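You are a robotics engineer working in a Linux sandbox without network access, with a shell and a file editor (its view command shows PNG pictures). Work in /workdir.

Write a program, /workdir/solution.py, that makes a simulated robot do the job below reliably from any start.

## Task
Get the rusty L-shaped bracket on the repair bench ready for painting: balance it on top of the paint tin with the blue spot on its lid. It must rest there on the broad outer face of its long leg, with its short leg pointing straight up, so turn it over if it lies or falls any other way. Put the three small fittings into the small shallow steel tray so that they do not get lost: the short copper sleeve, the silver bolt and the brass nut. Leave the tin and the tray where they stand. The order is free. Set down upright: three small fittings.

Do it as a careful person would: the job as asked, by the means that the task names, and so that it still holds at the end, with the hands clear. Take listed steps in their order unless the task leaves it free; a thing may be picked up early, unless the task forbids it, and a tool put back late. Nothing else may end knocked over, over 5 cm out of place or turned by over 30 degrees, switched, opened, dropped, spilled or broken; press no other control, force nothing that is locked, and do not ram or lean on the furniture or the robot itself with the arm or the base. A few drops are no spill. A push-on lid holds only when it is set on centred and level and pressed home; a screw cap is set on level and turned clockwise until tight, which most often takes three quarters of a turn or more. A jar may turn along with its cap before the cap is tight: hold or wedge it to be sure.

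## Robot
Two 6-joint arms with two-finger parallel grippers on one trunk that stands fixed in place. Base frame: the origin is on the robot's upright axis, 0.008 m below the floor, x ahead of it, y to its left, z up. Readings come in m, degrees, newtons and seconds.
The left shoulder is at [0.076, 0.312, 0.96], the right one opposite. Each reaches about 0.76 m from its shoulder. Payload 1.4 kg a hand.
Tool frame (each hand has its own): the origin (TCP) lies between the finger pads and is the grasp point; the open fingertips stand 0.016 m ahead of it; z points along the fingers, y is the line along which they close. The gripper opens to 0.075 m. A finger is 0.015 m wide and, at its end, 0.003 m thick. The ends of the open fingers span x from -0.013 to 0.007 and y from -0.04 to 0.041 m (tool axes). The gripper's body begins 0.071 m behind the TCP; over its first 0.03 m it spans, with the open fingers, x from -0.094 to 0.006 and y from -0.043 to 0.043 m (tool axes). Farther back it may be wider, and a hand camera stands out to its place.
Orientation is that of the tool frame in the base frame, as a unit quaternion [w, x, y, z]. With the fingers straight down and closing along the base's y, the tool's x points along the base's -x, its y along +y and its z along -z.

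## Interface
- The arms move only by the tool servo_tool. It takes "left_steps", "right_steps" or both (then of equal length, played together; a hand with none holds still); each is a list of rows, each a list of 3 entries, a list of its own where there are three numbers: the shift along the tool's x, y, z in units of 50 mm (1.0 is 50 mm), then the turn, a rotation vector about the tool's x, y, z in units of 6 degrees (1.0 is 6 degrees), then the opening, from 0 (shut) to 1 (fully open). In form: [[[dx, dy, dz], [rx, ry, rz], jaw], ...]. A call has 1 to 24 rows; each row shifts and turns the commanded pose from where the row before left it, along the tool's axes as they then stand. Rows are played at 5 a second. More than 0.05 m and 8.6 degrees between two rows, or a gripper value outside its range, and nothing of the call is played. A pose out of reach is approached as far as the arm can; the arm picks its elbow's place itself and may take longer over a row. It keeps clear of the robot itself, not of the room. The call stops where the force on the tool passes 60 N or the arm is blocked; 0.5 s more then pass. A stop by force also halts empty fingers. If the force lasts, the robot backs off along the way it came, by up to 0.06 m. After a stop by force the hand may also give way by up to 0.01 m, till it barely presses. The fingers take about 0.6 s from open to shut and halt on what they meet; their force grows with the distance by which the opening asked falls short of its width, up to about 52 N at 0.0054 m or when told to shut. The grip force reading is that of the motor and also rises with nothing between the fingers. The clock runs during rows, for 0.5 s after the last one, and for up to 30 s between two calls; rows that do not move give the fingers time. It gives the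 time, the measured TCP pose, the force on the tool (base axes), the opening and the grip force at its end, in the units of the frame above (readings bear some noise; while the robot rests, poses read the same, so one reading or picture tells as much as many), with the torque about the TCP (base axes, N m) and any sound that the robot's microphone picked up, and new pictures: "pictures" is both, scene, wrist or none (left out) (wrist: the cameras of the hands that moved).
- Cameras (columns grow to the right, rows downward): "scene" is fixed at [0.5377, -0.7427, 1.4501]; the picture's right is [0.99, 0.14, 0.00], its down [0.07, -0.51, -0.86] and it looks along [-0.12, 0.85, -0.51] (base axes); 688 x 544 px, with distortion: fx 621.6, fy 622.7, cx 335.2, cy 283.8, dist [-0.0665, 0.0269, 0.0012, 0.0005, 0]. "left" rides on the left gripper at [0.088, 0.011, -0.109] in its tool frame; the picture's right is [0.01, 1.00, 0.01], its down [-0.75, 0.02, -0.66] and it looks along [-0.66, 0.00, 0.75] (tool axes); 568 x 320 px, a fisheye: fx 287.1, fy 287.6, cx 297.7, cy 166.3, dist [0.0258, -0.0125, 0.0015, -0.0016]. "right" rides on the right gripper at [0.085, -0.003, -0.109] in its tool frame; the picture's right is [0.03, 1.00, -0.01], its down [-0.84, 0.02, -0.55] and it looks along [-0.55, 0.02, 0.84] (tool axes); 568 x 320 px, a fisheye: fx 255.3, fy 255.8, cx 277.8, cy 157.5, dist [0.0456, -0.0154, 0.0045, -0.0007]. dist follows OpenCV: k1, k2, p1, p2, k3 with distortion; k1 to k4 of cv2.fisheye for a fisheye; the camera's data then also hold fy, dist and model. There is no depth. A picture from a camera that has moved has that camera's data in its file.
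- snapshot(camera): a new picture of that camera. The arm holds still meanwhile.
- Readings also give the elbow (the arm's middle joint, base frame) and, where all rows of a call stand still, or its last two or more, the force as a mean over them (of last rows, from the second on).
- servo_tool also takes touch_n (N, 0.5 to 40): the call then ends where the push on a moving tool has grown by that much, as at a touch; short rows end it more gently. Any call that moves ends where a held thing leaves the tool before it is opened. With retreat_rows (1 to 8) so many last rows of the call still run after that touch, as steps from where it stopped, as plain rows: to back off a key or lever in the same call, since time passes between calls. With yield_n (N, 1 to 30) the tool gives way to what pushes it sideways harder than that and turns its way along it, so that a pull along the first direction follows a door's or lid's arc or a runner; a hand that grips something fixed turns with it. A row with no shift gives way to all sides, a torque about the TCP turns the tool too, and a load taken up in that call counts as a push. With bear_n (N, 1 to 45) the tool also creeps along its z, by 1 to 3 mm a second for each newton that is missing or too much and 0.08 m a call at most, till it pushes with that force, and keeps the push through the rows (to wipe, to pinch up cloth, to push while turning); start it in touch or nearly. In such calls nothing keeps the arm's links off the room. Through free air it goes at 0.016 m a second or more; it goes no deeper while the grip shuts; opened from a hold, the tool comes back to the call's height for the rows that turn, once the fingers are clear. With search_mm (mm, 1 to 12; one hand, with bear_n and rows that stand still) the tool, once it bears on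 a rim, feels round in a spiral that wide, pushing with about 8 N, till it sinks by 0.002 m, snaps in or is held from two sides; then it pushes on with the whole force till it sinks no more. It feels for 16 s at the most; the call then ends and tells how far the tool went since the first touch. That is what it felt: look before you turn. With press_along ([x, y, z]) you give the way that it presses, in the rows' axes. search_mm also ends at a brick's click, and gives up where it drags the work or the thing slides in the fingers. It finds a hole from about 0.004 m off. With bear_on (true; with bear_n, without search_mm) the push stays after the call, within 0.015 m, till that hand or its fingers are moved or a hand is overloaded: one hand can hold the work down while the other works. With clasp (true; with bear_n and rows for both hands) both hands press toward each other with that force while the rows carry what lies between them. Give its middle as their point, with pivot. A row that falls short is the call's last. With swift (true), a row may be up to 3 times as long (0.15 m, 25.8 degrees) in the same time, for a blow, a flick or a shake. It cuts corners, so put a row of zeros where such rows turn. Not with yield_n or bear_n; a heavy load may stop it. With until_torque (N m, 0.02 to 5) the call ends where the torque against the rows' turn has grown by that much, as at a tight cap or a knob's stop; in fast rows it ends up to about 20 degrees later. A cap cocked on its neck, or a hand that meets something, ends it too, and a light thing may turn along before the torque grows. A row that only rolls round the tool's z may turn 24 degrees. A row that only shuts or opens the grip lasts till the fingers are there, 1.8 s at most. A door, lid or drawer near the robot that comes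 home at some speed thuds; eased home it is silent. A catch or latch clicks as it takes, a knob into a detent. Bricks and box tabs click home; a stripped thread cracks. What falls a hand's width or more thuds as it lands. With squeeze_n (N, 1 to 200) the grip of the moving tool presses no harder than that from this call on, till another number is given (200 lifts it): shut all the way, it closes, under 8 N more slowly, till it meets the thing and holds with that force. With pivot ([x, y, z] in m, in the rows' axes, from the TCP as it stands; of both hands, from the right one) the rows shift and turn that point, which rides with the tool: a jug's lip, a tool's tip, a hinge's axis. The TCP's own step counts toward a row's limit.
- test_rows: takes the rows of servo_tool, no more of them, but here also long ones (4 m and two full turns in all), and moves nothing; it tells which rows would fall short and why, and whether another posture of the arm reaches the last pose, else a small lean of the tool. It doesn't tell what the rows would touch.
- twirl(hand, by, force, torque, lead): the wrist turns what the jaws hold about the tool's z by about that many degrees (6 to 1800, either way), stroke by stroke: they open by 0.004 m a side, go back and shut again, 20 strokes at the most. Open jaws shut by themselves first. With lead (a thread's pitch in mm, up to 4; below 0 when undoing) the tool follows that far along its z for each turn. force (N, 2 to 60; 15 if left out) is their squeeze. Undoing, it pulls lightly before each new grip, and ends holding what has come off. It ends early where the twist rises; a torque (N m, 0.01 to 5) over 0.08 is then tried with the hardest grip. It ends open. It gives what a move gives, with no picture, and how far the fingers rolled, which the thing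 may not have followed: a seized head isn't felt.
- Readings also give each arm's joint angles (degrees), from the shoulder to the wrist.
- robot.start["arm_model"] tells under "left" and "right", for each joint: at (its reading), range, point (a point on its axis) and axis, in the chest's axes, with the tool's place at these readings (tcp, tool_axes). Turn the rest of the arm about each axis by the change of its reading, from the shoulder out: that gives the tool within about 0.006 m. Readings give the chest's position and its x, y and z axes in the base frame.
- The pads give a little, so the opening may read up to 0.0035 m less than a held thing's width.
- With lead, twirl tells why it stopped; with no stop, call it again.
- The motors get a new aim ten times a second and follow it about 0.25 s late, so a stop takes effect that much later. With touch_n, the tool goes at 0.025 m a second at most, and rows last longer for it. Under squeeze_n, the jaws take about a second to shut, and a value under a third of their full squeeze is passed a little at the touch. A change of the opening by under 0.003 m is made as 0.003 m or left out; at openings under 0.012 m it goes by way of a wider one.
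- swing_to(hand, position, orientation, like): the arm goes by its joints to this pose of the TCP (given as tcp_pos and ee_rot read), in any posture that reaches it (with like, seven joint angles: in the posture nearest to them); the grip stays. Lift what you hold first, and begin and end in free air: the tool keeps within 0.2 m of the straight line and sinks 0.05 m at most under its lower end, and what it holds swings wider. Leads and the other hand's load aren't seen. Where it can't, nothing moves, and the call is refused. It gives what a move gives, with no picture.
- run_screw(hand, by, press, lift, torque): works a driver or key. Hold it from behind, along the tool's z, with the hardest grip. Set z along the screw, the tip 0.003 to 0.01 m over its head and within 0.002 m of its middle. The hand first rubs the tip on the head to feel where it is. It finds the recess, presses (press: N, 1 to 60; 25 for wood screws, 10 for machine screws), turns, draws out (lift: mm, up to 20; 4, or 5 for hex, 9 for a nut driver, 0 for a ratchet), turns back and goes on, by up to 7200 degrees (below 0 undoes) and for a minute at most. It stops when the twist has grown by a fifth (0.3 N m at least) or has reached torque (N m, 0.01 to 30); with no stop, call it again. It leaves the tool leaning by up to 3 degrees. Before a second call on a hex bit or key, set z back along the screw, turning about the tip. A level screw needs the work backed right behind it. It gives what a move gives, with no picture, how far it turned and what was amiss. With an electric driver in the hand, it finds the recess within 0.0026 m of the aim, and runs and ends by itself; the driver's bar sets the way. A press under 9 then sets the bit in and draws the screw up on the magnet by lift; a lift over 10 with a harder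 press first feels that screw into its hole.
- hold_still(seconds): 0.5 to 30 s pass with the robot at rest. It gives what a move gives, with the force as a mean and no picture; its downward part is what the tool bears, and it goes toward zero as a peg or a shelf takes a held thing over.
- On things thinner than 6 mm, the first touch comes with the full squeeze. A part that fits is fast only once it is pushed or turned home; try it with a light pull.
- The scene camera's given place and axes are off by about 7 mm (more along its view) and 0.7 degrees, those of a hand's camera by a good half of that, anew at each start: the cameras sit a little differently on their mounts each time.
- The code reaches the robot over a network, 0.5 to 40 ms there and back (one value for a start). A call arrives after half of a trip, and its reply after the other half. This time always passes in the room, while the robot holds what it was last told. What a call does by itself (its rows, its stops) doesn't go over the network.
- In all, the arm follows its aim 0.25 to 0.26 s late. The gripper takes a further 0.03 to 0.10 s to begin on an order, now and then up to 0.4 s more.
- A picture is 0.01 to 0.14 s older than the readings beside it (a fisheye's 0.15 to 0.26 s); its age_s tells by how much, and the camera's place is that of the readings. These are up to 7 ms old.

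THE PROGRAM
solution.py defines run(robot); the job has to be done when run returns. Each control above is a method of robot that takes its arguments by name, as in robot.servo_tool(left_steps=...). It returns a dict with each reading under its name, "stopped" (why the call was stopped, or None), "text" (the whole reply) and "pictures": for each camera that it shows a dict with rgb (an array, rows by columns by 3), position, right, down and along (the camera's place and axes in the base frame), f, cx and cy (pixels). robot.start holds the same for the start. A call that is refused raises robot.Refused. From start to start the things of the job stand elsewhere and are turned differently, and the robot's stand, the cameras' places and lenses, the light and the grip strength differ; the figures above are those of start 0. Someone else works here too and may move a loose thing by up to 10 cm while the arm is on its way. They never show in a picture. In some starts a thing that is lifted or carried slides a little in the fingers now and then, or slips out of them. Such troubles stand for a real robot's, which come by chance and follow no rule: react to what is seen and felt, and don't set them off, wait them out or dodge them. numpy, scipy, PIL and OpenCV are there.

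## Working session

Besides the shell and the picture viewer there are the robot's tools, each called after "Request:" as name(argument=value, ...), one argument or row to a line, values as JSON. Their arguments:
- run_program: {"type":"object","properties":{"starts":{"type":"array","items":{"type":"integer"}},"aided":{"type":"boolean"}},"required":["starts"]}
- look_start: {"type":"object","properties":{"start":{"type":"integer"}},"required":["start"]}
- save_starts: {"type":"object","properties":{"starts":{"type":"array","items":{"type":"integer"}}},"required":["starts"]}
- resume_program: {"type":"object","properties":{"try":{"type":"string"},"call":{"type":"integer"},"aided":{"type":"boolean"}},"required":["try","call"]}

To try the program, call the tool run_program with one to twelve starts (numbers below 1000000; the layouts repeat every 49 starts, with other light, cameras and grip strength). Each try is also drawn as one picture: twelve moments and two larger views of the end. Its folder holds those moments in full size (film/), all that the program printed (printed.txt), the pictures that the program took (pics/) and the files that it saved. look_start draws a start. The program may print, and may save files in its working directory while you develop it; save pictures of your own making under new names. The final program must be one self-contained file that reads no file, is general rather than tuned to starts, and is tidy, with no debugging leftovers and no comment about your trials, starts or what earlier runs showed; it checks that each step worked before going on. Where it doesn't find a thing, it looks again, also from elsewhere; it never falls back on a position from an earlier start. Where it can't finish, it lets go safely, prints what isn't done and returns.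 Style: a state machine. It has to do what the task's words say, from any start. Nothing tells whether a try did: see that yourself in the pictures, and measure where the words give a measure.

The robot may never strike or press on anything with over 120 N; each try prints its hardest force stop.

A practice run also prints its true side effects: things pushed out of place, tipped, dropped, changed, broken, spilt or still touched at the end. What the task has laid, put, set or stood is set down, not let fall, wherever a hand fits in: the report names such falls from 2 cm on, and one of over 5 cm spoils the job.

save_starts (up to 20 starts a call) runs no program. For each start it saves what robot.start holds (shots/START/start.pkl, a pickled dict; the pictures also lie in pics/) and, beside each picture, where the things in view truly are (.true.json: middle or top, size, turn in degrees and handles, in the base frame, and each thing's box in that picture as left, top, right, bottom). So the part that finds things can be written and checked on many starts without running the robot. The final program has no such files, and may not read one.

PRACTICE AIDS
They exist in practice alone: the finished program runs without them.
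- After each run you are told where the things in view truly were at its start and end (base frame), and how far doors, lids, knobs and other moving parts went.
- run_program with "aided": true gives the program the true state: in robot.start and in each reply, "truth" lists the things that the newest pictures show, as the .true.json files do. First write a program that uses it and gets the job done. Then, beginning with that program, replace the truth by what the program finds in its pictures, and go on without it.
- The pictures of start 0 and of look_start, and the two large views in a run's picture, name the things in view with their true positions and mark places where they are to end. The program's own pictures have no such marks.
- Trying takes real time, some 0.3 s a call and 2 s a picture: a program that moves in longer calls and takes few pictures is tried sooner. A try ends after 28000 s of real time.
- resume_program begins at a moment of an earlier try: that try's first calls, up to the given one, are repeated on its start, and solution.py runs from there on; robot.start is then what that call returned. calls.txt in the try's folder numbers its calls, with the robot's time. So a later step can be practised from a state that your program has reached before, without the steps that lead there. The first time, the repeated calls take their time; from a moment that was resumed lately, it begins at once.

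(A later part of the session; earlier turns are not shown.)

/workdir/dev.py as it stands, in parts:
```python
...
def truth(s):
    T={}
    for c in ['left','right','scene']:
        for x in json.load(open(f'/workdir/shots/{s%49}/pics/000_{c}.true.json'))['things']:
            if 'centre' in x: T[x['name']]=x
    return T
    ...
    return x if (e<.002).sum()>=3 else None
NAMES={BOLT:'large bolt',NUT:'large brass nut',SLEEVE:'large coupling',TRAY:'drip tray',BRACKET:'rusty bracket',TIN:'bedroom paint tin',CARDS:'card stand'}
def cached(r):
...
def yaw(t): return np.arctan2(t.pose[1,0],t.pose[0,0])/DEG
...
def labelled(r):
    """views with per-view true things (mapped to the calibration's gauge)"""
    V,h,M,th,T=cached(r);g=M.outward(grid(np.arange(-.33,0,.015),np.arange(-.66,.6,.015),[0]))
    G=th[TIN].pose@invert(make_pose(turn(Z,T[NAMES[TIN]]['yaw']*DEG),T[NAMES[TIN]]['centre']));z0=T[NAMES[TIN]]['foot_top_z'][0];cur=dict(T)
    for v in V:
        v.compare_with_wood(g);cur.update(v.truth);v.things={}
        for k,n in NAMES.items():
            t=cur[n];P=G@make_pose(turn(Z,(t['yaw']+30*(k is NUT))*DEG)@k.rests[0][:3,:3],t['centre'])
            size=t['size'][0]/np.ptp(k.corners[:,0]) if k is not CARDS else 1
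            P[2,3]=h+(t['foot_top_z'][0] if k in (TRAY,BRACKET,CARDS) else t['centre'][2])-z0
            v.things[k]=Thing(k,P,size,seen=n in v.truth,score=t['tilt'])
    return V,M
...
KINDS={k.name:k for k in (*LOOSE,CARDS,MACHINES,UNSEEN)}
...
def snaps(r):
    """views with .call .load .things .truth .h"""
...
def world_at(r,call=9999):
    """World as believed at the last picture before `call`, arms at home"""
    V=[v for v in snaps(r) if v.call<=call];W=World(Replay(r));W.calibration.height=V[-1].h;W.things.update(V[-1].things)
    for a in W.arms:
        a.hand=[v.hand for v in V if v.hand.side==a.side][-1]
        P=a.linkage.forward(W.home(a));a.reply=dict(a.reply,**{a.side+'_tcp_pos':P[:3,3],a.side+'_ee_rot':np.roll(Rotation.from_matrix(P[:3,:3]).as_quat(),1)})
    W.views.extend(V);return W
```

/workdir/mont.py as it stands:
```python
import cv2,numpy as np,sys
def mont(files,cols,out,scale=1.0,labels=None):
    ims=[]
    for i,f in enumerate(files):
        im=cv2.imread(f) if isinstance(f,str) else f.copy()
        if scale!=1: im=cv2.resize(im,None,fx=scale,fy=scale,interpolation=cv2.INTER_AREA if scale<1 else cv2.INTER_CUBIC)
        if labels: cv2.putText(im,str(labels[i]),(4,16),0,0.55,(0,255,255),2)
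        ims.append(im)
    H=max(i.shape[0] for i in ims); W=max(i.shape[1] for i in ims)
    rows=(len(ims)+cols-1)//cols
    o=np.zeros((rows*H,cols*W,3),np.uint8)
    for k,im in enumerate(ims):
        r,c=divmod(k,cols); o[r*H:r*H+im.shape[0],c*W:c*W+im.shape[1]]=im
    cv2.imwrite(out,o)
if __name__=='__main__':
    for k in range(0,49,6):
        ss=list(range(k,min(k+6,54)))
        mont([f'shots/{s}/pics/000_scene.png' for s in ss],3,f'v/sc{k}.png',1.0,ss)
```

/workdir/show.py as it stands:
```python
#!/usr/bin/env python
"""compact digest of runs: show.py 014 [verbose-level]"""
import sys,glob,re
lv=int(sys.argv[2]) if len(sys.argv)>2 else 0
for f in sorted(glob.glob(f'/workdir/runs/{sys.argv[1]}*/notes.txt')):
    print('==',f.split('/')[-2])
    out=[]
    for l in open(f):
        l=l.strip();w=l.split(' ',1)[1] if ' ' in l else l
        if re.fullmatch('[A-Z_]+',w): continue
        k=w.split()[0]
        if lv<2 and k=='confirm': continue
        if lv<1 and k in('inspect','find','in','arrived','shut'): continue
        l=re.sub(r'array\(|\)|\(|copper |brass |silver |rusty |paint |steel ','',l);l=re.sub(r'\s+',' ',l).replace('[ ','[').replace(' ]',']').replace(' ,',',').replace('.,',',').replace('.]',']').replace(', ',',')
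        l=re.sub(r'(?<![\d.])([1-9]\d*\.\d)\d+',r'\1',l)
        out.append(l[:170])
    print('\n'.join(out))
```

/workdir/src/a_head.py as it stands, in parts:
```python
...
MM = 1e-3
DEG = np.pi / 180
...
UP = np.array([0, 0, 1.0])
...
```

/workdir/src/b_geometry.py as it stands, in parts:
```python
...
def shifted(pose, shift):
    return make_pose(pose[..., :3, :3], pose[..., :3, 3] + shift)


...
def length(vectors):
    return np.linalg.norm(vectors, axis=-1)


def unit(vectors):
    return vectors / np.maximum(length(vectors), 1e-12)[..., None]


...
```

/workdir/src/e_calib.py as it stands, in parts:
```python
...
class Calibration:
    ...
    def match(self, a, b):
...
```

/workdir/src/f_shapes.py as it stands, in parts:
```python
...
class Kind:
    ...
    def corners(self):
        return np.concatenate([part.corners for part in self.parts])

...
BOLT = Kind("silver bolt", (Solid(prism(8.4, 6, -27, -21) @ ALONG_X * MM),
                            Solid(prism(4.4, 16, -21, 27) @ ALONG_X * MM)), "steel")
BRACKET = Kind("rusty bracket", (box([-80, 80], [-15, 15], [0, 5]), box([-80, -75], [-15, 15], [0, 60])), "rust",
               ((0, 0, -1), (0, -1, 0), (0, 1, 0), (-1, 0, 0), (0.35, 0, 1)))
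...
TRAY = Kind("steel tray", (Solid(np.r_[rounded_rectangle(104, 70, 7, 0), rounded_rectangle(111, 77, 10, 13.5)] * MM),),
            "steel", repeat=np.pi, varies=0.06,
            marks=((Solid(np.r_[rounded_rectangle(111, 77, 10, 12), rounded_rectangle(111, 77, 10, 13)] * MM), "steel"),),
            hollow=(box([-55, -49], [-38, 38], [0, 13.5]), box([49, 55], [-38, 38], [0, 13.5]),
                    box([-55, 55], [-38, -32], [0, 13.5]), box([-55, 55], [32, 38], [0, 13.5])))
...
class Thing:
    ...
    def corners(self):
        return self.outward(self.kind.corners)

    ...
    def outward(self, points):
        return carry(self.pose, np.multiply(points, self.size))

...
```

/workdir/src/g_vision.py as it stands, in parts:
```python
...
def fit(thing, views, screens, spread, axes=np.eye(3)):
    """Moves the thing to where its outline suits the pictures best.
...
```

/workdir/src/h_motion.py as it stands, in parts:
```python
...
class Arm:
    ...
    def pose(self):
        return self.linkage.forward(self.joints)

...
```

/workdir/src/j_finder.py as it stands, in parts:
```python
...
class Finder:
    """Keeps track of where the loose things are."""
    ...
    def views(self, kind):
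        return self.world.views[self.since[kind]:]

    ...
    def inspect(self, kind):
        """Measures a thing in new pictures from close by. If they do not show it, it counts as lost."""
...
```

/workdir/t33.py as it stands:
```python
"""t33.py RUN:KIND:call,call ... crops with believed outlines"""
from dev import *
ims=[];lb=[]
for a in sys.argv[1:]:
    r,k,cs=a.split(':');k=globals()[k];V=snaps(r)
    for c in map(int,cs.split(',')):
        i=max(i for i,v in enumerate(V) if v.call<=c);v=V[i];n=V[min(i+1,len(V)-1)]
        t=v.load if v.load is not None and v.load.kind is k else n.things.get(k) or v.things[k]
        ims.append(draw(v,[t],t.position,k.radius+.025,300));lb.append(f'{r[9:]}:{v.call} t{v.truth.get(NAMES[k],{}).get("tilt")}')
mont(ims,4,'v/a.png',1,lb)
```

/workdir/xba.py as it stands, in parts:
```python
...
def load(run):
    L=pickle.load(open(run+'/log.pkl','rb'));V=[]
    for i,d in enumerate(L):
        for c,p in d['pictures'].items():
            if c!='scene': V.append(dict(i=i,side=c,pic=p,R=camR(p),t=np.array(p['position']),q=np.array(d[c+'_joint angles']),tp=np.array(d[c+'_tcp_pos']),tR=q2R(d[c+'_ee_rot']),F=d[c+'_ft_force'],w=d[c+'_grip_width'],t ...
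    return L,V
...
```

```bash
cd /workdir; grep -h "in hand" runs/02[0-4]*/notes.txt | awk '{ if ($7-$6>0.15) print }' | head -40; grep -c "in hand" runs/02[0-4]*/notes.txt | awk -F: '{s+=$2} END {print s}'
```

```text
[211] in hand rusty bracket 0.45 0.79 0.8 [5.701 0.037 6.277] [-1.528  3.736 -0.657]
[201] in hand silver bolt 0.24 0.61 0.26 [-2.152  0.826  7.449] [  0.922 -10.703   0.622]
[204] in hand silver bolt 0.5 0.65 0.29 [1.706 0.525 1.59 ] [-2.04   5.376 -0.047]
[106] in hand silver bolt 0.34 0.57 0.39 [-1.95  -1.289  6.667] [  2.522 -12.423   1.924]
[88] in hand silver bolt 0.09 0.53 0.45 [4.544 1.622 2.209] [-0.929  1.619 -1.379]
[138] in hand brass nut 0.54 0.76 0.5 [-3.013  0.899  7.265] [3.805 1.541 0.894]
[243] in hand silver bolt 0.0 0.61 0.22 [-3.66  -0.176  6.022] [  4.987 -12.234   2.901]
[263] in hand rusty bracket 0.46 0.67 0.78 [6.232 0.438 0.778] [-1.657  5.119 -1.248]
[230] in hand copper sleeve 0.12 0.61 0.67 [4.209 0.935 3.259] [ 0.836 10.933 -0.163]
[92] in hand silver bolt 0.2 0.63 0.32 [ 3.381  0.124 -1.558] [-0.798 -5.903  0.976]
[97] in hand silver bolt 0.23 0.68 0.33 [ 2.987 -0.032 -0.1  ] [-0.552 -4.976  0.736]
[134] in hand brass nut 0.57 0.78 0.59 [ 4.164  0.105 -1.063] [-0.452  6.697 -0.832]
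[207] in hand silver bolt 0.13 0.62 0.3 [ 7.096  0.4   -4.739] [ 1.575 -2.33   2.204]
276
```

```bash
cd /workdir; cat > t37.py <<'E'
"""in-hand fits against the truth (tool axes, mm): true slide / steady fit / slid fit"""
from dev import *
import dev
def mid(t): return t.outward([(t.kind.corners.min(0)+t.kind.corners.max(0))/2])[0]
R=[]
for r in sorted(sum((glob.glob('runs/'+a) for a in sys.argv[1:]),[])):
    r=r[5:];V=snaps(r)
    for i,v in enumerate(V):
        if v.load is None or v.load.kind is BRACKET or NAMES[v.load.kind] not in v.shown or TRAY not in v.things: continue
        k=v.load.kind;T=v.things[TRAY]
        if length((T.position-v.load.position)[:2])>.09: continue
        tt=v.truth['drip tray'];off=T.position-[*tt['centre'][:2],tt['foot_top_z'][0]]
        true=np.array(v.truth[NAMES[k]]['centre'])+off
        R.append((r,v.call,k.name,true,v.truth[NAMES[k]]['tilt']))
        give = np.array([MM, MM, MM, 2 * DEG, 2 * DEG, 2 * DEG, 0]);slide = give * [4, 1, 4, 1, 6, 1, 1];ax=v.tool[:3,:3];e=v.load
        st=fit(e,[v],[],give,ax)
        sl=max((fit(replace(e,pose=shifted(e.pose,-s*k.radius*UP)),[v],[],slide,ax) for s in(0,.1,.2,.3)),key=lambda t:t.score)
        s=unit(mid(e)-v.eye);B=np.c_[s,ax[:,1],np.cross(s,ax[:,1])]
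        f=lambda p:' '.join('%5.1f'%x for x in (p-mid(e))@B/MM)
        print(r[:3],r[9:].rjust(2),v.call,k.name[-4:],'true',f(true),'t%d'%v.truth[NAMES[k]]['tilt'],'| st %.2f'%st.score,f(mid(st)),'| sl %.2f %.2f'%(sl.score,sl.seen),f(mid(sl)),'t%.0f'%(np.arccos(sl.pose[2,2])/DEG))
E
python t37.py '02[0-4]*' 2>&1 | tail -100
```

```text
020 19 92  nut true  -0.5  -0.4  -0.6 t1 | st 0.67   1.0  -0.4  -0.7 | sl 0.73 0.63  11.7  -0.2  -1.8 t7
020 19 131 eeve true   3.5  -0.6  -1.6 t0 | st 0.85   1.3   0.0  -0.4 | sl 0.85 0.63   7.3  -0.5  -1.3 t9
020 19 245 bolt true   2.0  -1.5  -3.4 t4 | st 0.23  -2.2   0.9   0.2 | sl 0.38 0.23   0.6  -0.7   7.7 t24
020 28 108  nut true  -0.7  -2.8  -2.0 t0 | st 0.54  -1.7  -0.2  -0.8 | sl 0.55 0.65   0.6  -0.6  -0.9 t2
020 28 154 eeve true   1.4  -0.8  -1.5 t1 | st 0.87   0.3   0.1  -0.8 | sl 0.87 0.62   2.3  -0.2  -0.9 t3
020 28 585 bolt true  -0.3  -0.2  -1.7 t114 | st 0.41   0.5   0.0  -1.6 | sl 0.38 0.40  -9.6  -0.5   0.4 t6
020 35 94  nut true  -1.3  -1.9  -1.0 t2 | st 0.72   0.9  -0.1   0.2 | sl 0.72 0.67   4.8  -0.6   0.3 t2
020 35 131 eeve true  -2.4  -0.6  -1.3 t1 | st 0.83  -1.3   0.2   0.2 | sl 0.84 0.47  -2.9   0.3   0.0 t1
020 35 284 bolt true   1.2  -1.3  -1.6 t4 | st 0.24   0.8  -0.9  -0.9 | sl 0.35 0.34   3.0  -0.2  -2.2 t0
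020 40 92  nut true   0.4  -2.5  -0.5 t0 | st 0.67   0.8  -1.5  -0.2 | sl 0.71 0.58   1.6   1.1  -1.4 t14
020 40 204 bolt true  -5.9   0.5  -2.3 t4 | st 0.50  -2.1   0.4  -0.5 | sl 0.65 0.29   0.3   0.5  -2.3 t5
020 40 206 bolt true  -6.1  -0.2  -2.2 t7 | st 0.56   1.0  -0.5   1.1 | sl 0.65 0.29   0.5   0.3  -2.0 t5
020 40 271 eeve true   0.6  -0.8  -2.2 t1 | st 0.75  -1.0   0.5  -1.3 | sl 0.76 0.46   5.6  -0.1  -1.6 t5
021 11 89 bolt true   0.5   0.6  -1.2 t4 | st 0.62   0.9   0.0  -2.3 | sl 0.63 0.24  -3.4   0.7   0.8 t7
021 11 132  nut true   1.2   0.2   0.6 t2 | st 0.85  -0.1  -0.1  -0.1 | sl 0.85 0.61   2.6  -0.4  -0.1 t2
021 11 175 eeve true   1.4  -0.7   0.6 t1 | st 0.80  -0.3  -0.3  -0.3 | sl 0.79 0.46  -1.4   0.1  -0.3 t3
021 11 226 eeve true   1.1   0.1  -1.3 t2 | st 0.79   1.2   0.1  -1.3 | sl 0.81 0.45   4.1   0.1  -1.4 t1
021 14 94 bolt true   0.7  -1.1  -1.9 t4 | st 0.59   0.7   0.7  -1.8 | sl 0.61 0.80   9.0   1.3  -0.6 t5
021 14 132  nut true   1.5  -2.0   0.4 t1 | st 0.77   0.3   0.0   0.7 | sl 0.77 0.67  -1.0   0.1   0.7 t4
021 17 106 bolt true   0.6   2.2  -2.7 t14 | st 0.34   0.1   1.0   1.2 | sl 0.58 0.39   7.9  -1.3  -2.2 t12
021 17 145  nut true   2.4   0.5   0.4 t1 | st 0.86  -0.2  -0.0  -0.1 | sl 0.87 0.67   4.2  -0.5  -0.0 t2
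021 17 183 eeve true   0.4   0.1   0.7 t1 | st 0.87   2.7  -0.2   0.7 | sl 0.87 0.56   3.7  -0.4   0.7 t2
021 20 105 bolt true   1.7   1.8  -3.4 t4 | st 0.54   1.4   0.8  -2.5 | sl 0.56 0.70  -2.9  -0.4  -2.4 t4
021 20 144  nut true   1.3   1.1   0.1 t0 | st 0.76   0.7   0.2   1.3 | sl 0.76 0.63   4.4   0.7   1.5 t3
021 20 185 eeve true   1.2   0.5  -1.9 t1 | st 0.85   0.1   0.2  -0.5 | sl 0.85 0.67  -2.5  -0.1  -0.4 t0
021 22 99 bolt true   4.2  -1.0  -2.1 t3 | st 0.62   0.6  -0.7  -1.4 | sl 0.64 0.30  -2.0  -0.6  -1.2 t4
021 22 138  nut true   0.2  -0.8  -1.4 t0 | st 0.83   0.2  -0.3  -0.1 | sl 0.83 0.67  -2.7  -0.1  -0.2 t1
021 22 181 eeve true  -1.6  -1.3   0.3 t1 | st 0.84  -0.3  -0.2   0.6 | sl 0.85 0.46  -0.5  -0.5   0.6 t2
021 27 104 bolt true   5.0  -2.1  -1.0 t3 | st 0.69  -0.1  -0.7  -1.5 | sl 0.70 0.35  -2.7   0.4   1.1 t5
021 27 145  nut true  -1.9  -0.4  -0.3 t0 | st 0.82   1.8  -0.8  -2.1 | sl 0.82 0.58   1.7   0.2  -2.1 t5
021 27 186 eeve true  -0.5  -1.4   0.1 t1 | st 0.83   1.0  -0.0  -0.4 | sl 0.83 0.61   2.3  -0.1  -0.5 t2
021 28 90  nut true   0.2  -1.6  -2.6 t1 | st 0.68   1.2  -0.1  -0.8 | sl 0.66 0.71   5.3  -0.8  -0.8 t1
021 28 123 eeve true   3.3  -1.3  -1.9 t3 | st 0.84   0.9  -0.3  -1.5 | sl 0.84 0.49   4.8  -0.5  -1.7 t3
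021 28 130 eeve true   3.2  -1.0  -3.7 t2 | st 0.81   0.5  -0.1  -1.3 | sl 0.80 0.49  -0.3  -0.1  -1.3 t2
021 28 287 bolt true  -1.8  -0.7  -4.1 t3 | st 0.35  -1.8  -0.1  -1.0 | sl 0.39 0.46  -4.2  -1.8  -2.5 t5
021 36 96  nut true  -0.3  -0.0  -0.8 t2 | st 0.61  -0.3  -0.4   0.1 | sl 0.63 0.68   3.3  -0.6   0.2 t2
021 36 107  nut true  -0.2   0.1  -1.1 t1 | st 0.80  -0.3  -0.1   0.1 | sl 0.78 0.66   1.7  -0.2   0.3 t2
021 36 118  nut true  -0.6  -0.9  -0.2 t1 | st 0.63   0.3  -0.0  -0.2 | sl 0.63 0.66   3.9  -0.1  -0.1 t2
021 36 155 eeve true   1.4  -1.0  -0.6 t1 | st 0.84   1.4  -0.3  -0.5 | sl 0.84 0.43   1.3  -0.1  -0.5 t1
021 36 357 bolt true   0.7  -1.2  -1.8 t3 | st 0.41   1.7  -0.6  -1.1 | sl 0.41 0.36  -4.8  -0.6  -1.0 t6
021 45 95 bolt true   1.4  -0.6  -2.3 t5 | st 0.73   0.5   0.1  -2.3 | sl 0.75 0.75   4.4  -1.0  -2.5 t10
021 45 132  nut true  -1.2  -0.4   0.4 t1 | st 0.83   2.2   0.1   0.5 | sl 0.84 0.64   6.0  -0.4   0.6 t3
021 45 175 eeve true   0.3  -0.5  -0.8 t0 | st 0.81   0.6   0.1  -0.7 | sl 0.82 0.53   0.2   0.2  -0.7 t2
022 10 95 bolt true   4.0  -0.0  -4.4 t4 | st 0.49   0.1  -0.2  -2.1 | sl 0.55 0.36   1.9  -0.7  -0.3 t10
022 10 133  nut true  -0.4   0.1  -0.9 t1 | st 0.73   0.3  -0.3   0.1 | sl 0.76 0.57   5.6   0.3  -1.2 t7
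022 10 174 eeve true  -0.4  -0.4  -1.3 t1 | st 0.77   1.5   1.3  -0.2 | sl 0.79 0.37  -1.4   0.1  -0.1 t1
022 11 92 bolt true   3.6   0.3  -1.2 t4 | st 0.70  -0.4   0.3  -1.7 | sl 0.67 0.38  -0.4   0.3  -1.4 t4
022 11 135  nut true   1.0  -0.9  -0.0 t2 | st 0.85   1.4   0.2  -0.2 | sl 0.85 0.63   4.1  -0.1  -0.2 t1
022 11 171 eeve true   0.3  -0.1   0.6 t1 | st 0.81  -1.8   0.1  -0.2 | sl 0.81 0.47  -2.2   0.2  -0.2 t2
022 11 276 eeve true   0.1   0.5   0.0 t1 | st 0.83   0.7  -0.2  -0.6 | sl 0.84 0.40  -1.4   0.0  -0.5 t2
022 12 95 bolt true   1.0   1.1  -2.7 t4 | st 0.55   0.6   0.7  -1.7 | sl 0.58 0.31  -1.4  -0.5  -0.5 t9
022 12 131  nut true   3.9   2.1  -1.2 t1 | st 0.74  -1.2   1.4  -1.4 | sl 0.74 0.47  -1.5   1.0  -1.4 t2
022 12 138  nut true   5.6   0.8  -1.0 t0 | st 0.54  -0.1   3.7  -1.4 | sl 0.76 0.50   7.8   0.9  -1.5 t2
022 12 143  nut true  -3.9  -0.5   0.3 t2 | st 0.73   0.7   2.4  -0.1 | sl 0.75 0.48   5.3  -1.4   0.2 t1
022 12 206 eeve true   0.2   0.4  -2.4 t1 | st 0.44   1.7   0.4  -2.7 | sl 0.44 0.57  -0.8   0.2  -5.7 t13
022 13 99 bolt true   4.1   0.8  -4.0 t14 | st 0.63  -0.6   0.5  -1.2 | sl 0.62 0.40  -5.3   0.6  -1.3 t4
022 13 136  nut true   0.1  -0.6   1.4 t1 | st 0.86   0.4  -0.0   1.0 | sl 0.86 0.65   4.5  -0.3   1.1 t1
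022 13 195 eeve true   1.3   0.9  -0.4 t1 | st 0.80   0.9  -0.1  -0.8 | sl 0.84 0.51   2.2  -0.4  -1.1 t1
022 14 95  nut true   0.1  -0.4  -1.6 t1 | st 0.74   0.4  -0.1   0.1 | sl 0.79 0.69   5.6  -0.5   0.2 t0
022 14 192 bolt true   2.2  -0.5  -2.2 t4 | st 0.33  -0.1   1.5  -0.1 | sl 0.41 0.41   1.3  -0.5   0.1 t4
022 15 93  nut true  -0.5  -2.1  -0.0 t1 | st 0.81  -1.2  -0.2   0.4 | sl 0.81 0.65   1.1  -0.3   0.4 t1
022 15 134 eeve true  -0.5  -0.7  -0.4 t0 | st 0.86  -2.3   0.0   0.4 | sl 0.88 0.50  -3.6   0.0   0.3 t1
022 15 294 bolt true   2.4   0.2  -0.6 t3 | st 0.78  -2.1   1.0   0.3 | sl 0.77 0.73   3.1   0.2   0.3 t17
022 18 108 bolt true   1.7  -1.5  -1.5 t2 | st 0.53   0.6   0.3  -1.7 | sl 0.56 0.30   2.8  -0.4  -3.5 t2
022 18 115 bolt true   2.3  -1.4  -1.9 t3 | st 0.49  -0.5  -0.0  -0.9 | sl 0.51 0.31   2.0  -0.2  -3.5 t2
022 18 160  nut true  -0.6  -0.7   0.5 t1 | st 0.83   1.8   0.2   0.5 | sl 0.83 0.62   2.9  -0.1   0.5 t1
022 18 196 eeve true   1.0   0.1  -1.6 t2 | st 0.80  -0.6   0.4  -1.0 | sl 0.80 0.50   0.2   0.4  -0.9 t2
022 18 211 eeve true   2.0   0.2  -1.4 t1 | st 0.71  -1.0   0.8  -1.1 | sl 0.70 0.51   2.4   0.1  -1.2 t1
022 18 221 eeve true   1.0   0.1  -1.6 t2 | st 0.83  -0.5   0.2  -1.1 | sl 0.82 0.51   0.5  -0.2  -1.2 t0
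022  4 99 bolt true  -0.1   0.2  -3.1 t4 | st 0.59  -0.2  -0.0  -0.9 | sl 0.61 0.35  -1.2   0.2  -1.0 t6
022  4 143  nut true   0.8   0.8  -0.1 t1 | st 0.68   2.2   0.6   0.6 | sl 0.80 0.61  10.7   0.0  -0.8 t7
022  4 234 eeve true   6.5  -1.6  -1.3 t2 | st 0.83   0.3  -0.6   0.2 | sl 0.85 0.64  -0.7  -0.3   0.3 t5
022  4 307 eeve true  -0.8   0.7  -1.0 t1 | st 0.71   0.5   0.0  -0.1 | sl 0.72 0.44   2.6  -0.5  -0.3 t2
024 14 99  nut true   1.0  -0.4  -0.5 t1 | st 0.74   0.8   0.2   0.2 | sl 0.76 0.68   4.4  -0.5   0.1 t1
024 14 192 bolt true   3.2  -0.7  -1.6 t5 | st 0.39   0.9  -0.6   1.4 | sl 0.41 0.48  -5.7   0.4  -1.7 t7
024 14 260 eeve true  -0.6  -0.9  -0.7 t1 | st 0.74   0.6  -1.0  -0.3 | sl 0.74 0.61   6.0  -0.9  -0.9 t11
024 14 309 eeve true  -0.8  -0.1   0.1 t1 | st 0.81   0.5  -0.2  -0.5 | sl 0.81 0.61   0.7  -0.2  -0.5 t3
024 23 99 bolt true   3.4  -0.6  -1.7 t12 | st 0.48  -1.5  -0.5  -2.6 | sl 0.48 0.19  -1.9  -0.1  -0.4 t4
024 23 135  nut true   1.0   0.4  -1.9 t0 | st 0.65   0.1   0.1  -0.3 | sl 0.77 0.59   5.2  -0.2  -1.8 t13
024 23 172 eeve true   0.2  -0.6  -0.3 t0 | st 0.82   1.7   0.2   1.0 | sl 0.81 0.46   1.4  -0.0   1.0 t2
024 24 99 bolt true   0.2   0.3  -2.8 t2 | st 0.65   0.6   1.2  -2.5 | sl 0.63 0.34   2.7  -0.4  -5.5 t3
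024 24 146  nut true   0.2   0.1  -0.5 t1 | st 0.77   1.2  -0.6  -0.6 | sl 0.79 0.64   5.4  -1.1  -0.5 t2
024 24 186 eeve true   1.3  -0.7  -1.1 t2 | st 0.79   0.6   0.2  -2.1 | sl 0.78 0.44   4.3  -0.5  -2.2 t1
024 25 99 bolt true   2.6  -2.3  -2.5 t24 | st 0.53   1.0  -0.5  -1.3 | sl 0.48 0.35   0.9  -0.9  -0.9 t3
024 25 136  nut true   1.0  -1.0   0.6 t1 | st 0.85  -0.3  -0.4  -0.3 | sl 0.85 0.64  -2.3  -0.2  -0.4 t2
024 25 182 eeve true   1.1  -0.4   0.2 t0 | st 0.78   0.2  -0.0  -0.3 | sl 0.77 0.53  -1.9  -0.0  -0.6 t2
024 26 97 bolt true  -1.0   0.2  -2.0 t3 | st 0.23   1.3  -0.1  -0.2 | sl 0.68 0.33  -1.8  -0.0  -2.4 t5
024 26 140  nut true   6.3  -3.1   2.9 t1 | st 0.72   3.9   0.3   0.8 | sl 0.75 0.54   8.2   0.7   0.5 t10
024 26 182 eeve true   0.6   0.2   1.0 t1 | st 0.85   0.9   0.1   0.4 | sl 0.85 0.41   4.0  -0.7   0.2 t2
024 29 106 bolt true   4.1   0.2  -1.7 t3 | st 0.72  -1.8  -0.2  -1.5 | sl 0.76 0.73   0.8  -0.1  -1.6 t22
024 29 145  nut true   1.9  -0.3  -0.1 t1 | st 0.70   0.8   0.7  -0.3 | sl 0.74 0.65   4.7  -0.3   0.2 t1
024 29 187 eeve true  -0.2   1.2  -0.8 t1 | st 0.87  -0.2  -0.5  -0.3 | sl 0.87 0.53  -1.4  -0.3  -0.3 t2
024 30 95 bolt true  -0.2  -0.4  -1.7 t15 | st 0.41   0.1  -0.1  -2.0 | sl 0.39 0.32   2.6   0.0   2.0 t9
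024 30 137  nut true  -0.6  -0.8   0.5 t1 | st 0.76   1.9   0.5  -0.4 | sl 0.76 0.43  -1.2   1.0  -0.4 t3
024 30 183 eeve true   1.0  -0.7   0.3 t1 | st 0.81   0.6  -0.5  -0.4 | sl 0.81 0.36   2.5  -0.5  -0.4 t1
024 40 91  nut true   0.5  -1.7   0.5 t1 | st 0.70   0.7  -0.2  -0.2 | sl 0.72 0.59   2.7   0.2  -1.7 t13
024 40 212 bolt true   7.8   1.5  -0.0 t12 | st 0.60   0.1  -0.3   0.8 | sl 0.64 0.29   0.6   0.4   0.5 t3
024 40 216 bolt true   7.2  -0.0   0.5 t13 | st 0.59  -1.1  -0.0   0.6 | sl 0.58 0.23  -0.4   0.4   0.9 t1
024 40 320 eeve true   2.3   0.1  -2.6 t1 | st 0.80   2.5   0.4  -2.8 | sl 0.82 0.74   4.9   0.1  -2.9 t5
024 40 412 eeve true   2.5  -0.7   0.4 t1 | st 0.70   2.4  -0.6   0.6 | sl 0.70 0.55   2.0  -0.7   0.8 t4
```

```bash
cd /workdir; python show.py 024_start40 1 | grep -n -i "bolt" | head -20; python t33.py 024_start40:BOLT:243,247,344,437 024_start14:BOLT:212,216 024_start26:BOLT:116,119
```

```text
11:[43] find bolt [0.71,0,[0.77,0.122,0.916],0.56,0,[0.771,0.122,0.916],0.56,0,[0.771,0.123,0.916]]
17:[73] inspect bolt [0.59,0,0.59,0,0.59,0,0.42,0] [1.0,0.98,[0.771,0.123,0.916],[-0.491,1.3,0]]
32:[153] plan bolt 0 drag left 3.2 w 0 [[-11,68,42,6,-3,-91],0,-0.9,[-7,46,84,-14,1,-90],0,-0.9]
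34:[183] inspect bolt [0.55,0,0.47,0,0.47,0,0.45,0] [1.0,0.98,[0.704,0.165,0.917],[6.7,-6.3,0.22]]
35:[183] plan bolt 0 tray left 12.5 w 9 [[-5,66,28,41,33,49],35,0.28,[-24,20,107,4,-25,-0],19,0.28]
38:[207] in hand bolt 0.13 0.62 0.3 [7.0 0.4 -4.7] [1.5 -2.3 2.2]
39:[212] in hand bolt 0.6 0.64 0.29 [-0.775 0.444 0.198] [-1.0 -0.996 0.383]
41:[216] in hand bolt 0.59 0.58 0.23 [-0.544 0.395 -0.836] [-1.0 -1.3 -0.057]
43:[243] inspect bolt [0.49,0,0.49,0,0.43,0,0.36,0] [0.92,1.0,[0.549,0.217,0.92],[10.7,-3.3,0.145]]
55:[320] TROUBLE the bolt is not where it was
60:[344] inspect bolt [0.37,0,0.37,0] [0.99,0.981,[0.544,0.221,0.919],[-4.2,3.3,0]]
```

View /workdir/v/a.png

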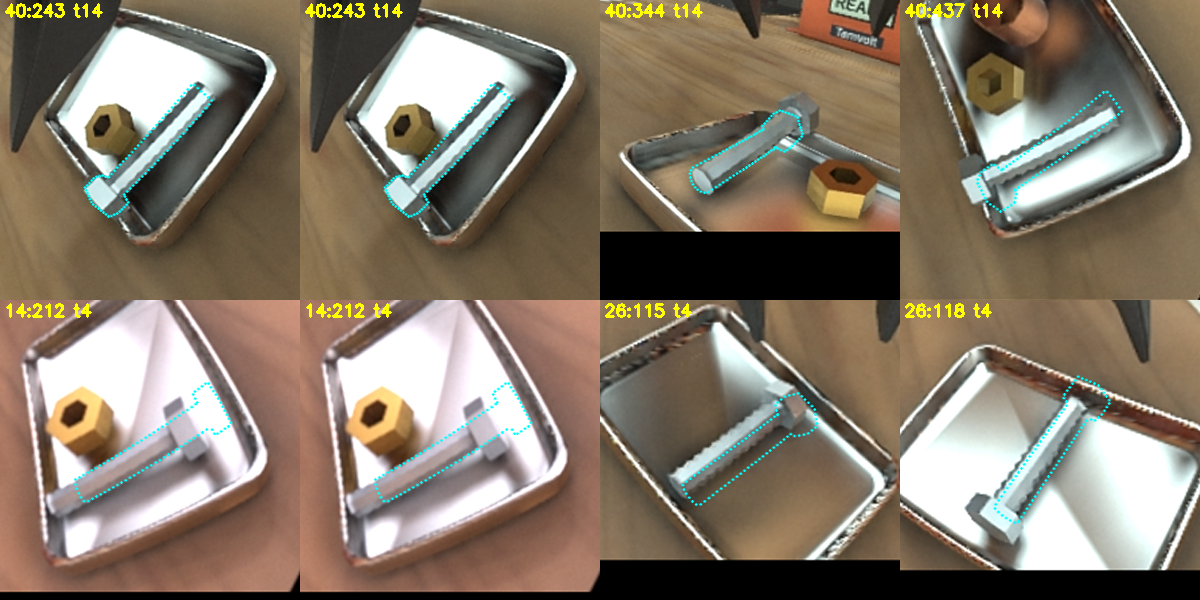

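```bash
cd /workdir; cat > t38.py <<'E'
"""re-runs Finder.inspect on recorded views of fittings in the tray; errors against the truth. usage: t38.py KINDS globs"""
from dev import *
import dev,re
dev.note=lambda *a: N.append(a)
def mid(t): return t.outward([(t.kind.corners.min(0)+t.kind.corners.max(0))/2])[0]
for r in sorted(sum((glob.glob('runs/'+a) for a in sys.argv[2:]),[])):
    r=r[5:]
    for l in open(f'runs/{r}/notes.txt'):
        m=re.match(r'\[(\d+)\] inspect (\w+ \w+)',l)
        if not m or m[2].split()[1] not in sys.argv[1]: continue
        k=KINDS[m[2]];W=world_at(r,int(m[1]));v=W.views[-1]
        if TRAY not in W.things or k not in W.things or length(np.array(v.truth[NAMES[k]]['centre'])-v.truth['drip tray']['centre'])>.055: continue
        F=Finder(W);F.since[k]=len(W.views)-2;F.look_at=lambda t,n:W.views[-2:];N=[];t0=time.time();F.inspect(k);t=W.things.get(k)
        T=W.things[TRAY];tt=v.truth['drip tray'];true=np.array(v.truth[NAMES[k]]['centre'])+T.position-[*tt['centre'][:2],tt['foot_top_z'][0]]
        print(r[:3],r[9:].rjust(2),m[1],k.name[-4:],'LOST' if t is None else '%.2f %s dyaw %.0f tilt %.0f'%(t.score,((mid(t)-true)/MM).round(),(yaw(t)-v.truth[NAMES[k]]['yaw']+180)%360-180 if k is BOLT else 0,np.arccos(t.pose[2,2])/DEG),'t%d'%v.truth[NAMES[k]]['tilt'],[u.name for u in F.unsure],*[a[1:] for a in N if a[0]=='free'],'%.1fs'%(time.time()-t0))
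E
python t38.py bolt '02[1-4]*' 2>&1 | tail -60; grep -h " down " runs/024_start40/notes.txt
```

```text
021 11 110 bolt 0.51 [-0.  1.  1.] dyaw -1 tilt 0 t4 [] 4.0s
021 14 113 bolt 0.63 [-1.  1.  1.] dyaw -0 tilt 0 t4 [] 3.6s
Traceback (most recent call last):
  File "/workdir/t38.py", line 11, in <module>
    k=KINDS[m[2]];W=world_at(r,int(m[1]));v=W.views[-1]
                    ~~~~~~~~^^^^^^^^^^^^^
  File "/workdir/dev.py", line 130, in world_at
    a.hand=[v.hand for v in V if v.hand.side==a.side][-1]
           ~~~~~~~~~~~~~~~~~~~~~~~~~~~~~~~~~~~~~~~~~~^^^^
IndexError: list index out of range
[104] down -1.2 [-1.152  0.147  1.201] [0.8, -0.3, 1.8]
[145] down -0.6 [-0.377  0.319  0.562] [7.6, 2.4, 3.0]
[170] down 0.3 [-0.613  0.574 -0.349] [2.0, -0.5, 1.5]
[236] down 3.5 [-0.683 -0.745 -3.464] [5.0, -1.8, 4.4]
[259] down 2.0 [-0.054 -0.003 -1.986] [-5.3, 1.2, 1.5]
[288] down 1.8 [-0.802 -0.589 -1.827] [6.7, -1.7, 1.1]
[332] down -1.8 [1.095 0.506 1.78 ] [-4.7, 0.8, -0.2]
[383] down -0.6 [-0.039  0.208  0.607] [2.9, 0.5, 0.7]
[424] down 0.1 [-1.327  0.466 -0.052] [1.4, -1.6, 3.6]
```

```bash
cd /workdir; python - <<'E'
s=open('dev.py').read()
s=s.replace("a.hand=[v.hand for v in V if v.hand.side==a.side][-1]","a.hand=([a.hand]+[v.hand for v in V if v.hand.side==a.side])[-1]")
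open('dev.py','w').write(s)
E
python t38.py bolt '02[1-4]*' 2>&1 | tail -60; cat ed.py
```

```text
/workdir/t38.py:15: RuntimeWarning: invalid value encountered in arccos
  print(r[:3],r[9:].rjust(2),m[1],k.name[-4:],'LOST' if t is None else '%.2f %s dyaw %.0f tilt %.0f'%(t.score,((mid(t)-true)/MM).round(),(yaw(t)-v.truth[NAMES[k]]['yaw']+180)%360-180 if k is BOLT else 0,np.arccos(t.pose[2,2])/DEG),'t%d'%v.truth[NAMES[k]]['tilt'],[u.name for u in F.unsure],*[a[1:] for a in N if a[0]=='free'],'%.1fs'%(time.time()-t0))
021 11 110 bolt 0.51 [-0.  1.  1.] dyaw -1 tilt 0 t4 [] 4.0s
021 14 113 bolt 0.63 [-1.  1.  1.] dyaw -0 tilt 0 t4 [] 3.7s
021 17 123 bolt 0.36 [-4.  4.  1.] dyaw -179 tilt nan t4 [] 3.1s
021 20 124 bolt 0.52 [-0.  1.  2.] dyaw 0 tilt 0 t4 [] 2.5s
021 22 118 bolt 0.63 [-0. -1.  2.] dyaw -1 tilt 0 t4 [] 3.9s
021 27 124 bolt 0.39 [-9.  2. -3.] dyaw 175 tilt 0 t4 [] 3.1s
021 28 304 bolt 0.48 [-1. -0.  2.] dyaw -2 tilt 0 t4 [] 4.4s
021 36 378 bolt 0.48 [-1. -1.  2.] dyaw -3 tilt 0 t4 [] 4.1s
021 45 113 bolt 0.52 [-2. -2.  1.] dyaw 2 tilt 0 t4 [] 2.6s
022 10 115 bolt 0.44 [-1.  0.  1.] dyaw 1 tilt 0 t4 [] 3.2s
022 11 113 bolt 0.52 [1. 2. 1.] dyaw 1 tilt 0 t4 [] 4.0s
022 12 113 bolt 0.49 [0. 0. 1.] dyaw -0 tilt 0 t4 [] 4.2s
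022 13 117 bolt 0.38 [-1.  1.  1.] dyaw 3 tilt 0 t4 [] 4.0s
022 14 211 bolt 0.51 [0. 0. 1.] dyaw 2 tilt 0 t4 [] 4.2s
022 15 312 bolt 0.53 [-1. -0.  1.] dyaw 1 tilt 0 t4 [] 3.4s
022 18 138 bolt 0.53 [0. 1. 2.] dyaw 2 tilt 0 t4 [] 3.3s
022  4 117 bolt 0.59 [-1. -1.  2.] dyaw 3 tilt 0 t4 [] 4.0s
024 14 212 bolt 0.35 [-9.  1. -3.] dyaw 3 tilt 0 t4 [] 4.0s
024 14 288 bolt 0.44 [-5.  8.  1.] dyaw 0 tilt 0 t4 [] 3.8s
024 23 116 bolt 0.50 [1. 0. 1.] dyaw -5 tilt 0 t4 [] 3.3s
024 24 123 bolt 0.55 [-0.  1.  1.] dyaw -2 tilt 0 t4 [] 4.2s
024 25 118 bolt 0.57 [-3.  2.  1.] dyaw -2 tilt nan t4 [] 3.3s
024 26 118 bolt 0.55 [-1.  1.  1.] dyaw -0 tilt 0 t4 [] 3.8s
024 29 126 bolt 0.50 [-1.  0.  1.] dyaw -2 tilt 0 t4 [] 2.6s
024 30 111 bolt 0.51 [0. 0. 1.] dyaw -1 tilt 0 t4 [] 2.9s
024 40 243 bolt 0.49 [ 2. -3. -3.] dyaw -11 tilt 0 t14 [] 3.9s
024 40 344 bolt 0.38 [ 2.  1. -7.] dyaw -4 tilt 0 t14 [] 3.6s
import glob
def rep(a,b,n=1):
    hits=[f for f in glob.glob('/workdir/src/[a-z]_*.py') if a in open(f).read()]
    assert len(hits)==1,(a[:60],hits)
    t=open(hits[0]).read();assert n==0 or t.count(a)==n,(a[:60],t.count(a));open(hits[0],'w').write(t.replace(a,b))
def cut(a,b,new):
    hits=[f for f in glob.glob('/workdir/src/[a-z]_*.py') if a in open(f).read()]
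    assert len(hits)==1,(a[:60],hits)
    t=open(hits[0]).read();assert t.count(a)==1,a;i=t.index(a);j=t.index(b,i+1) if b else len(t);open(hits[0],'w').write(t[:i]+new+t[j:])
```

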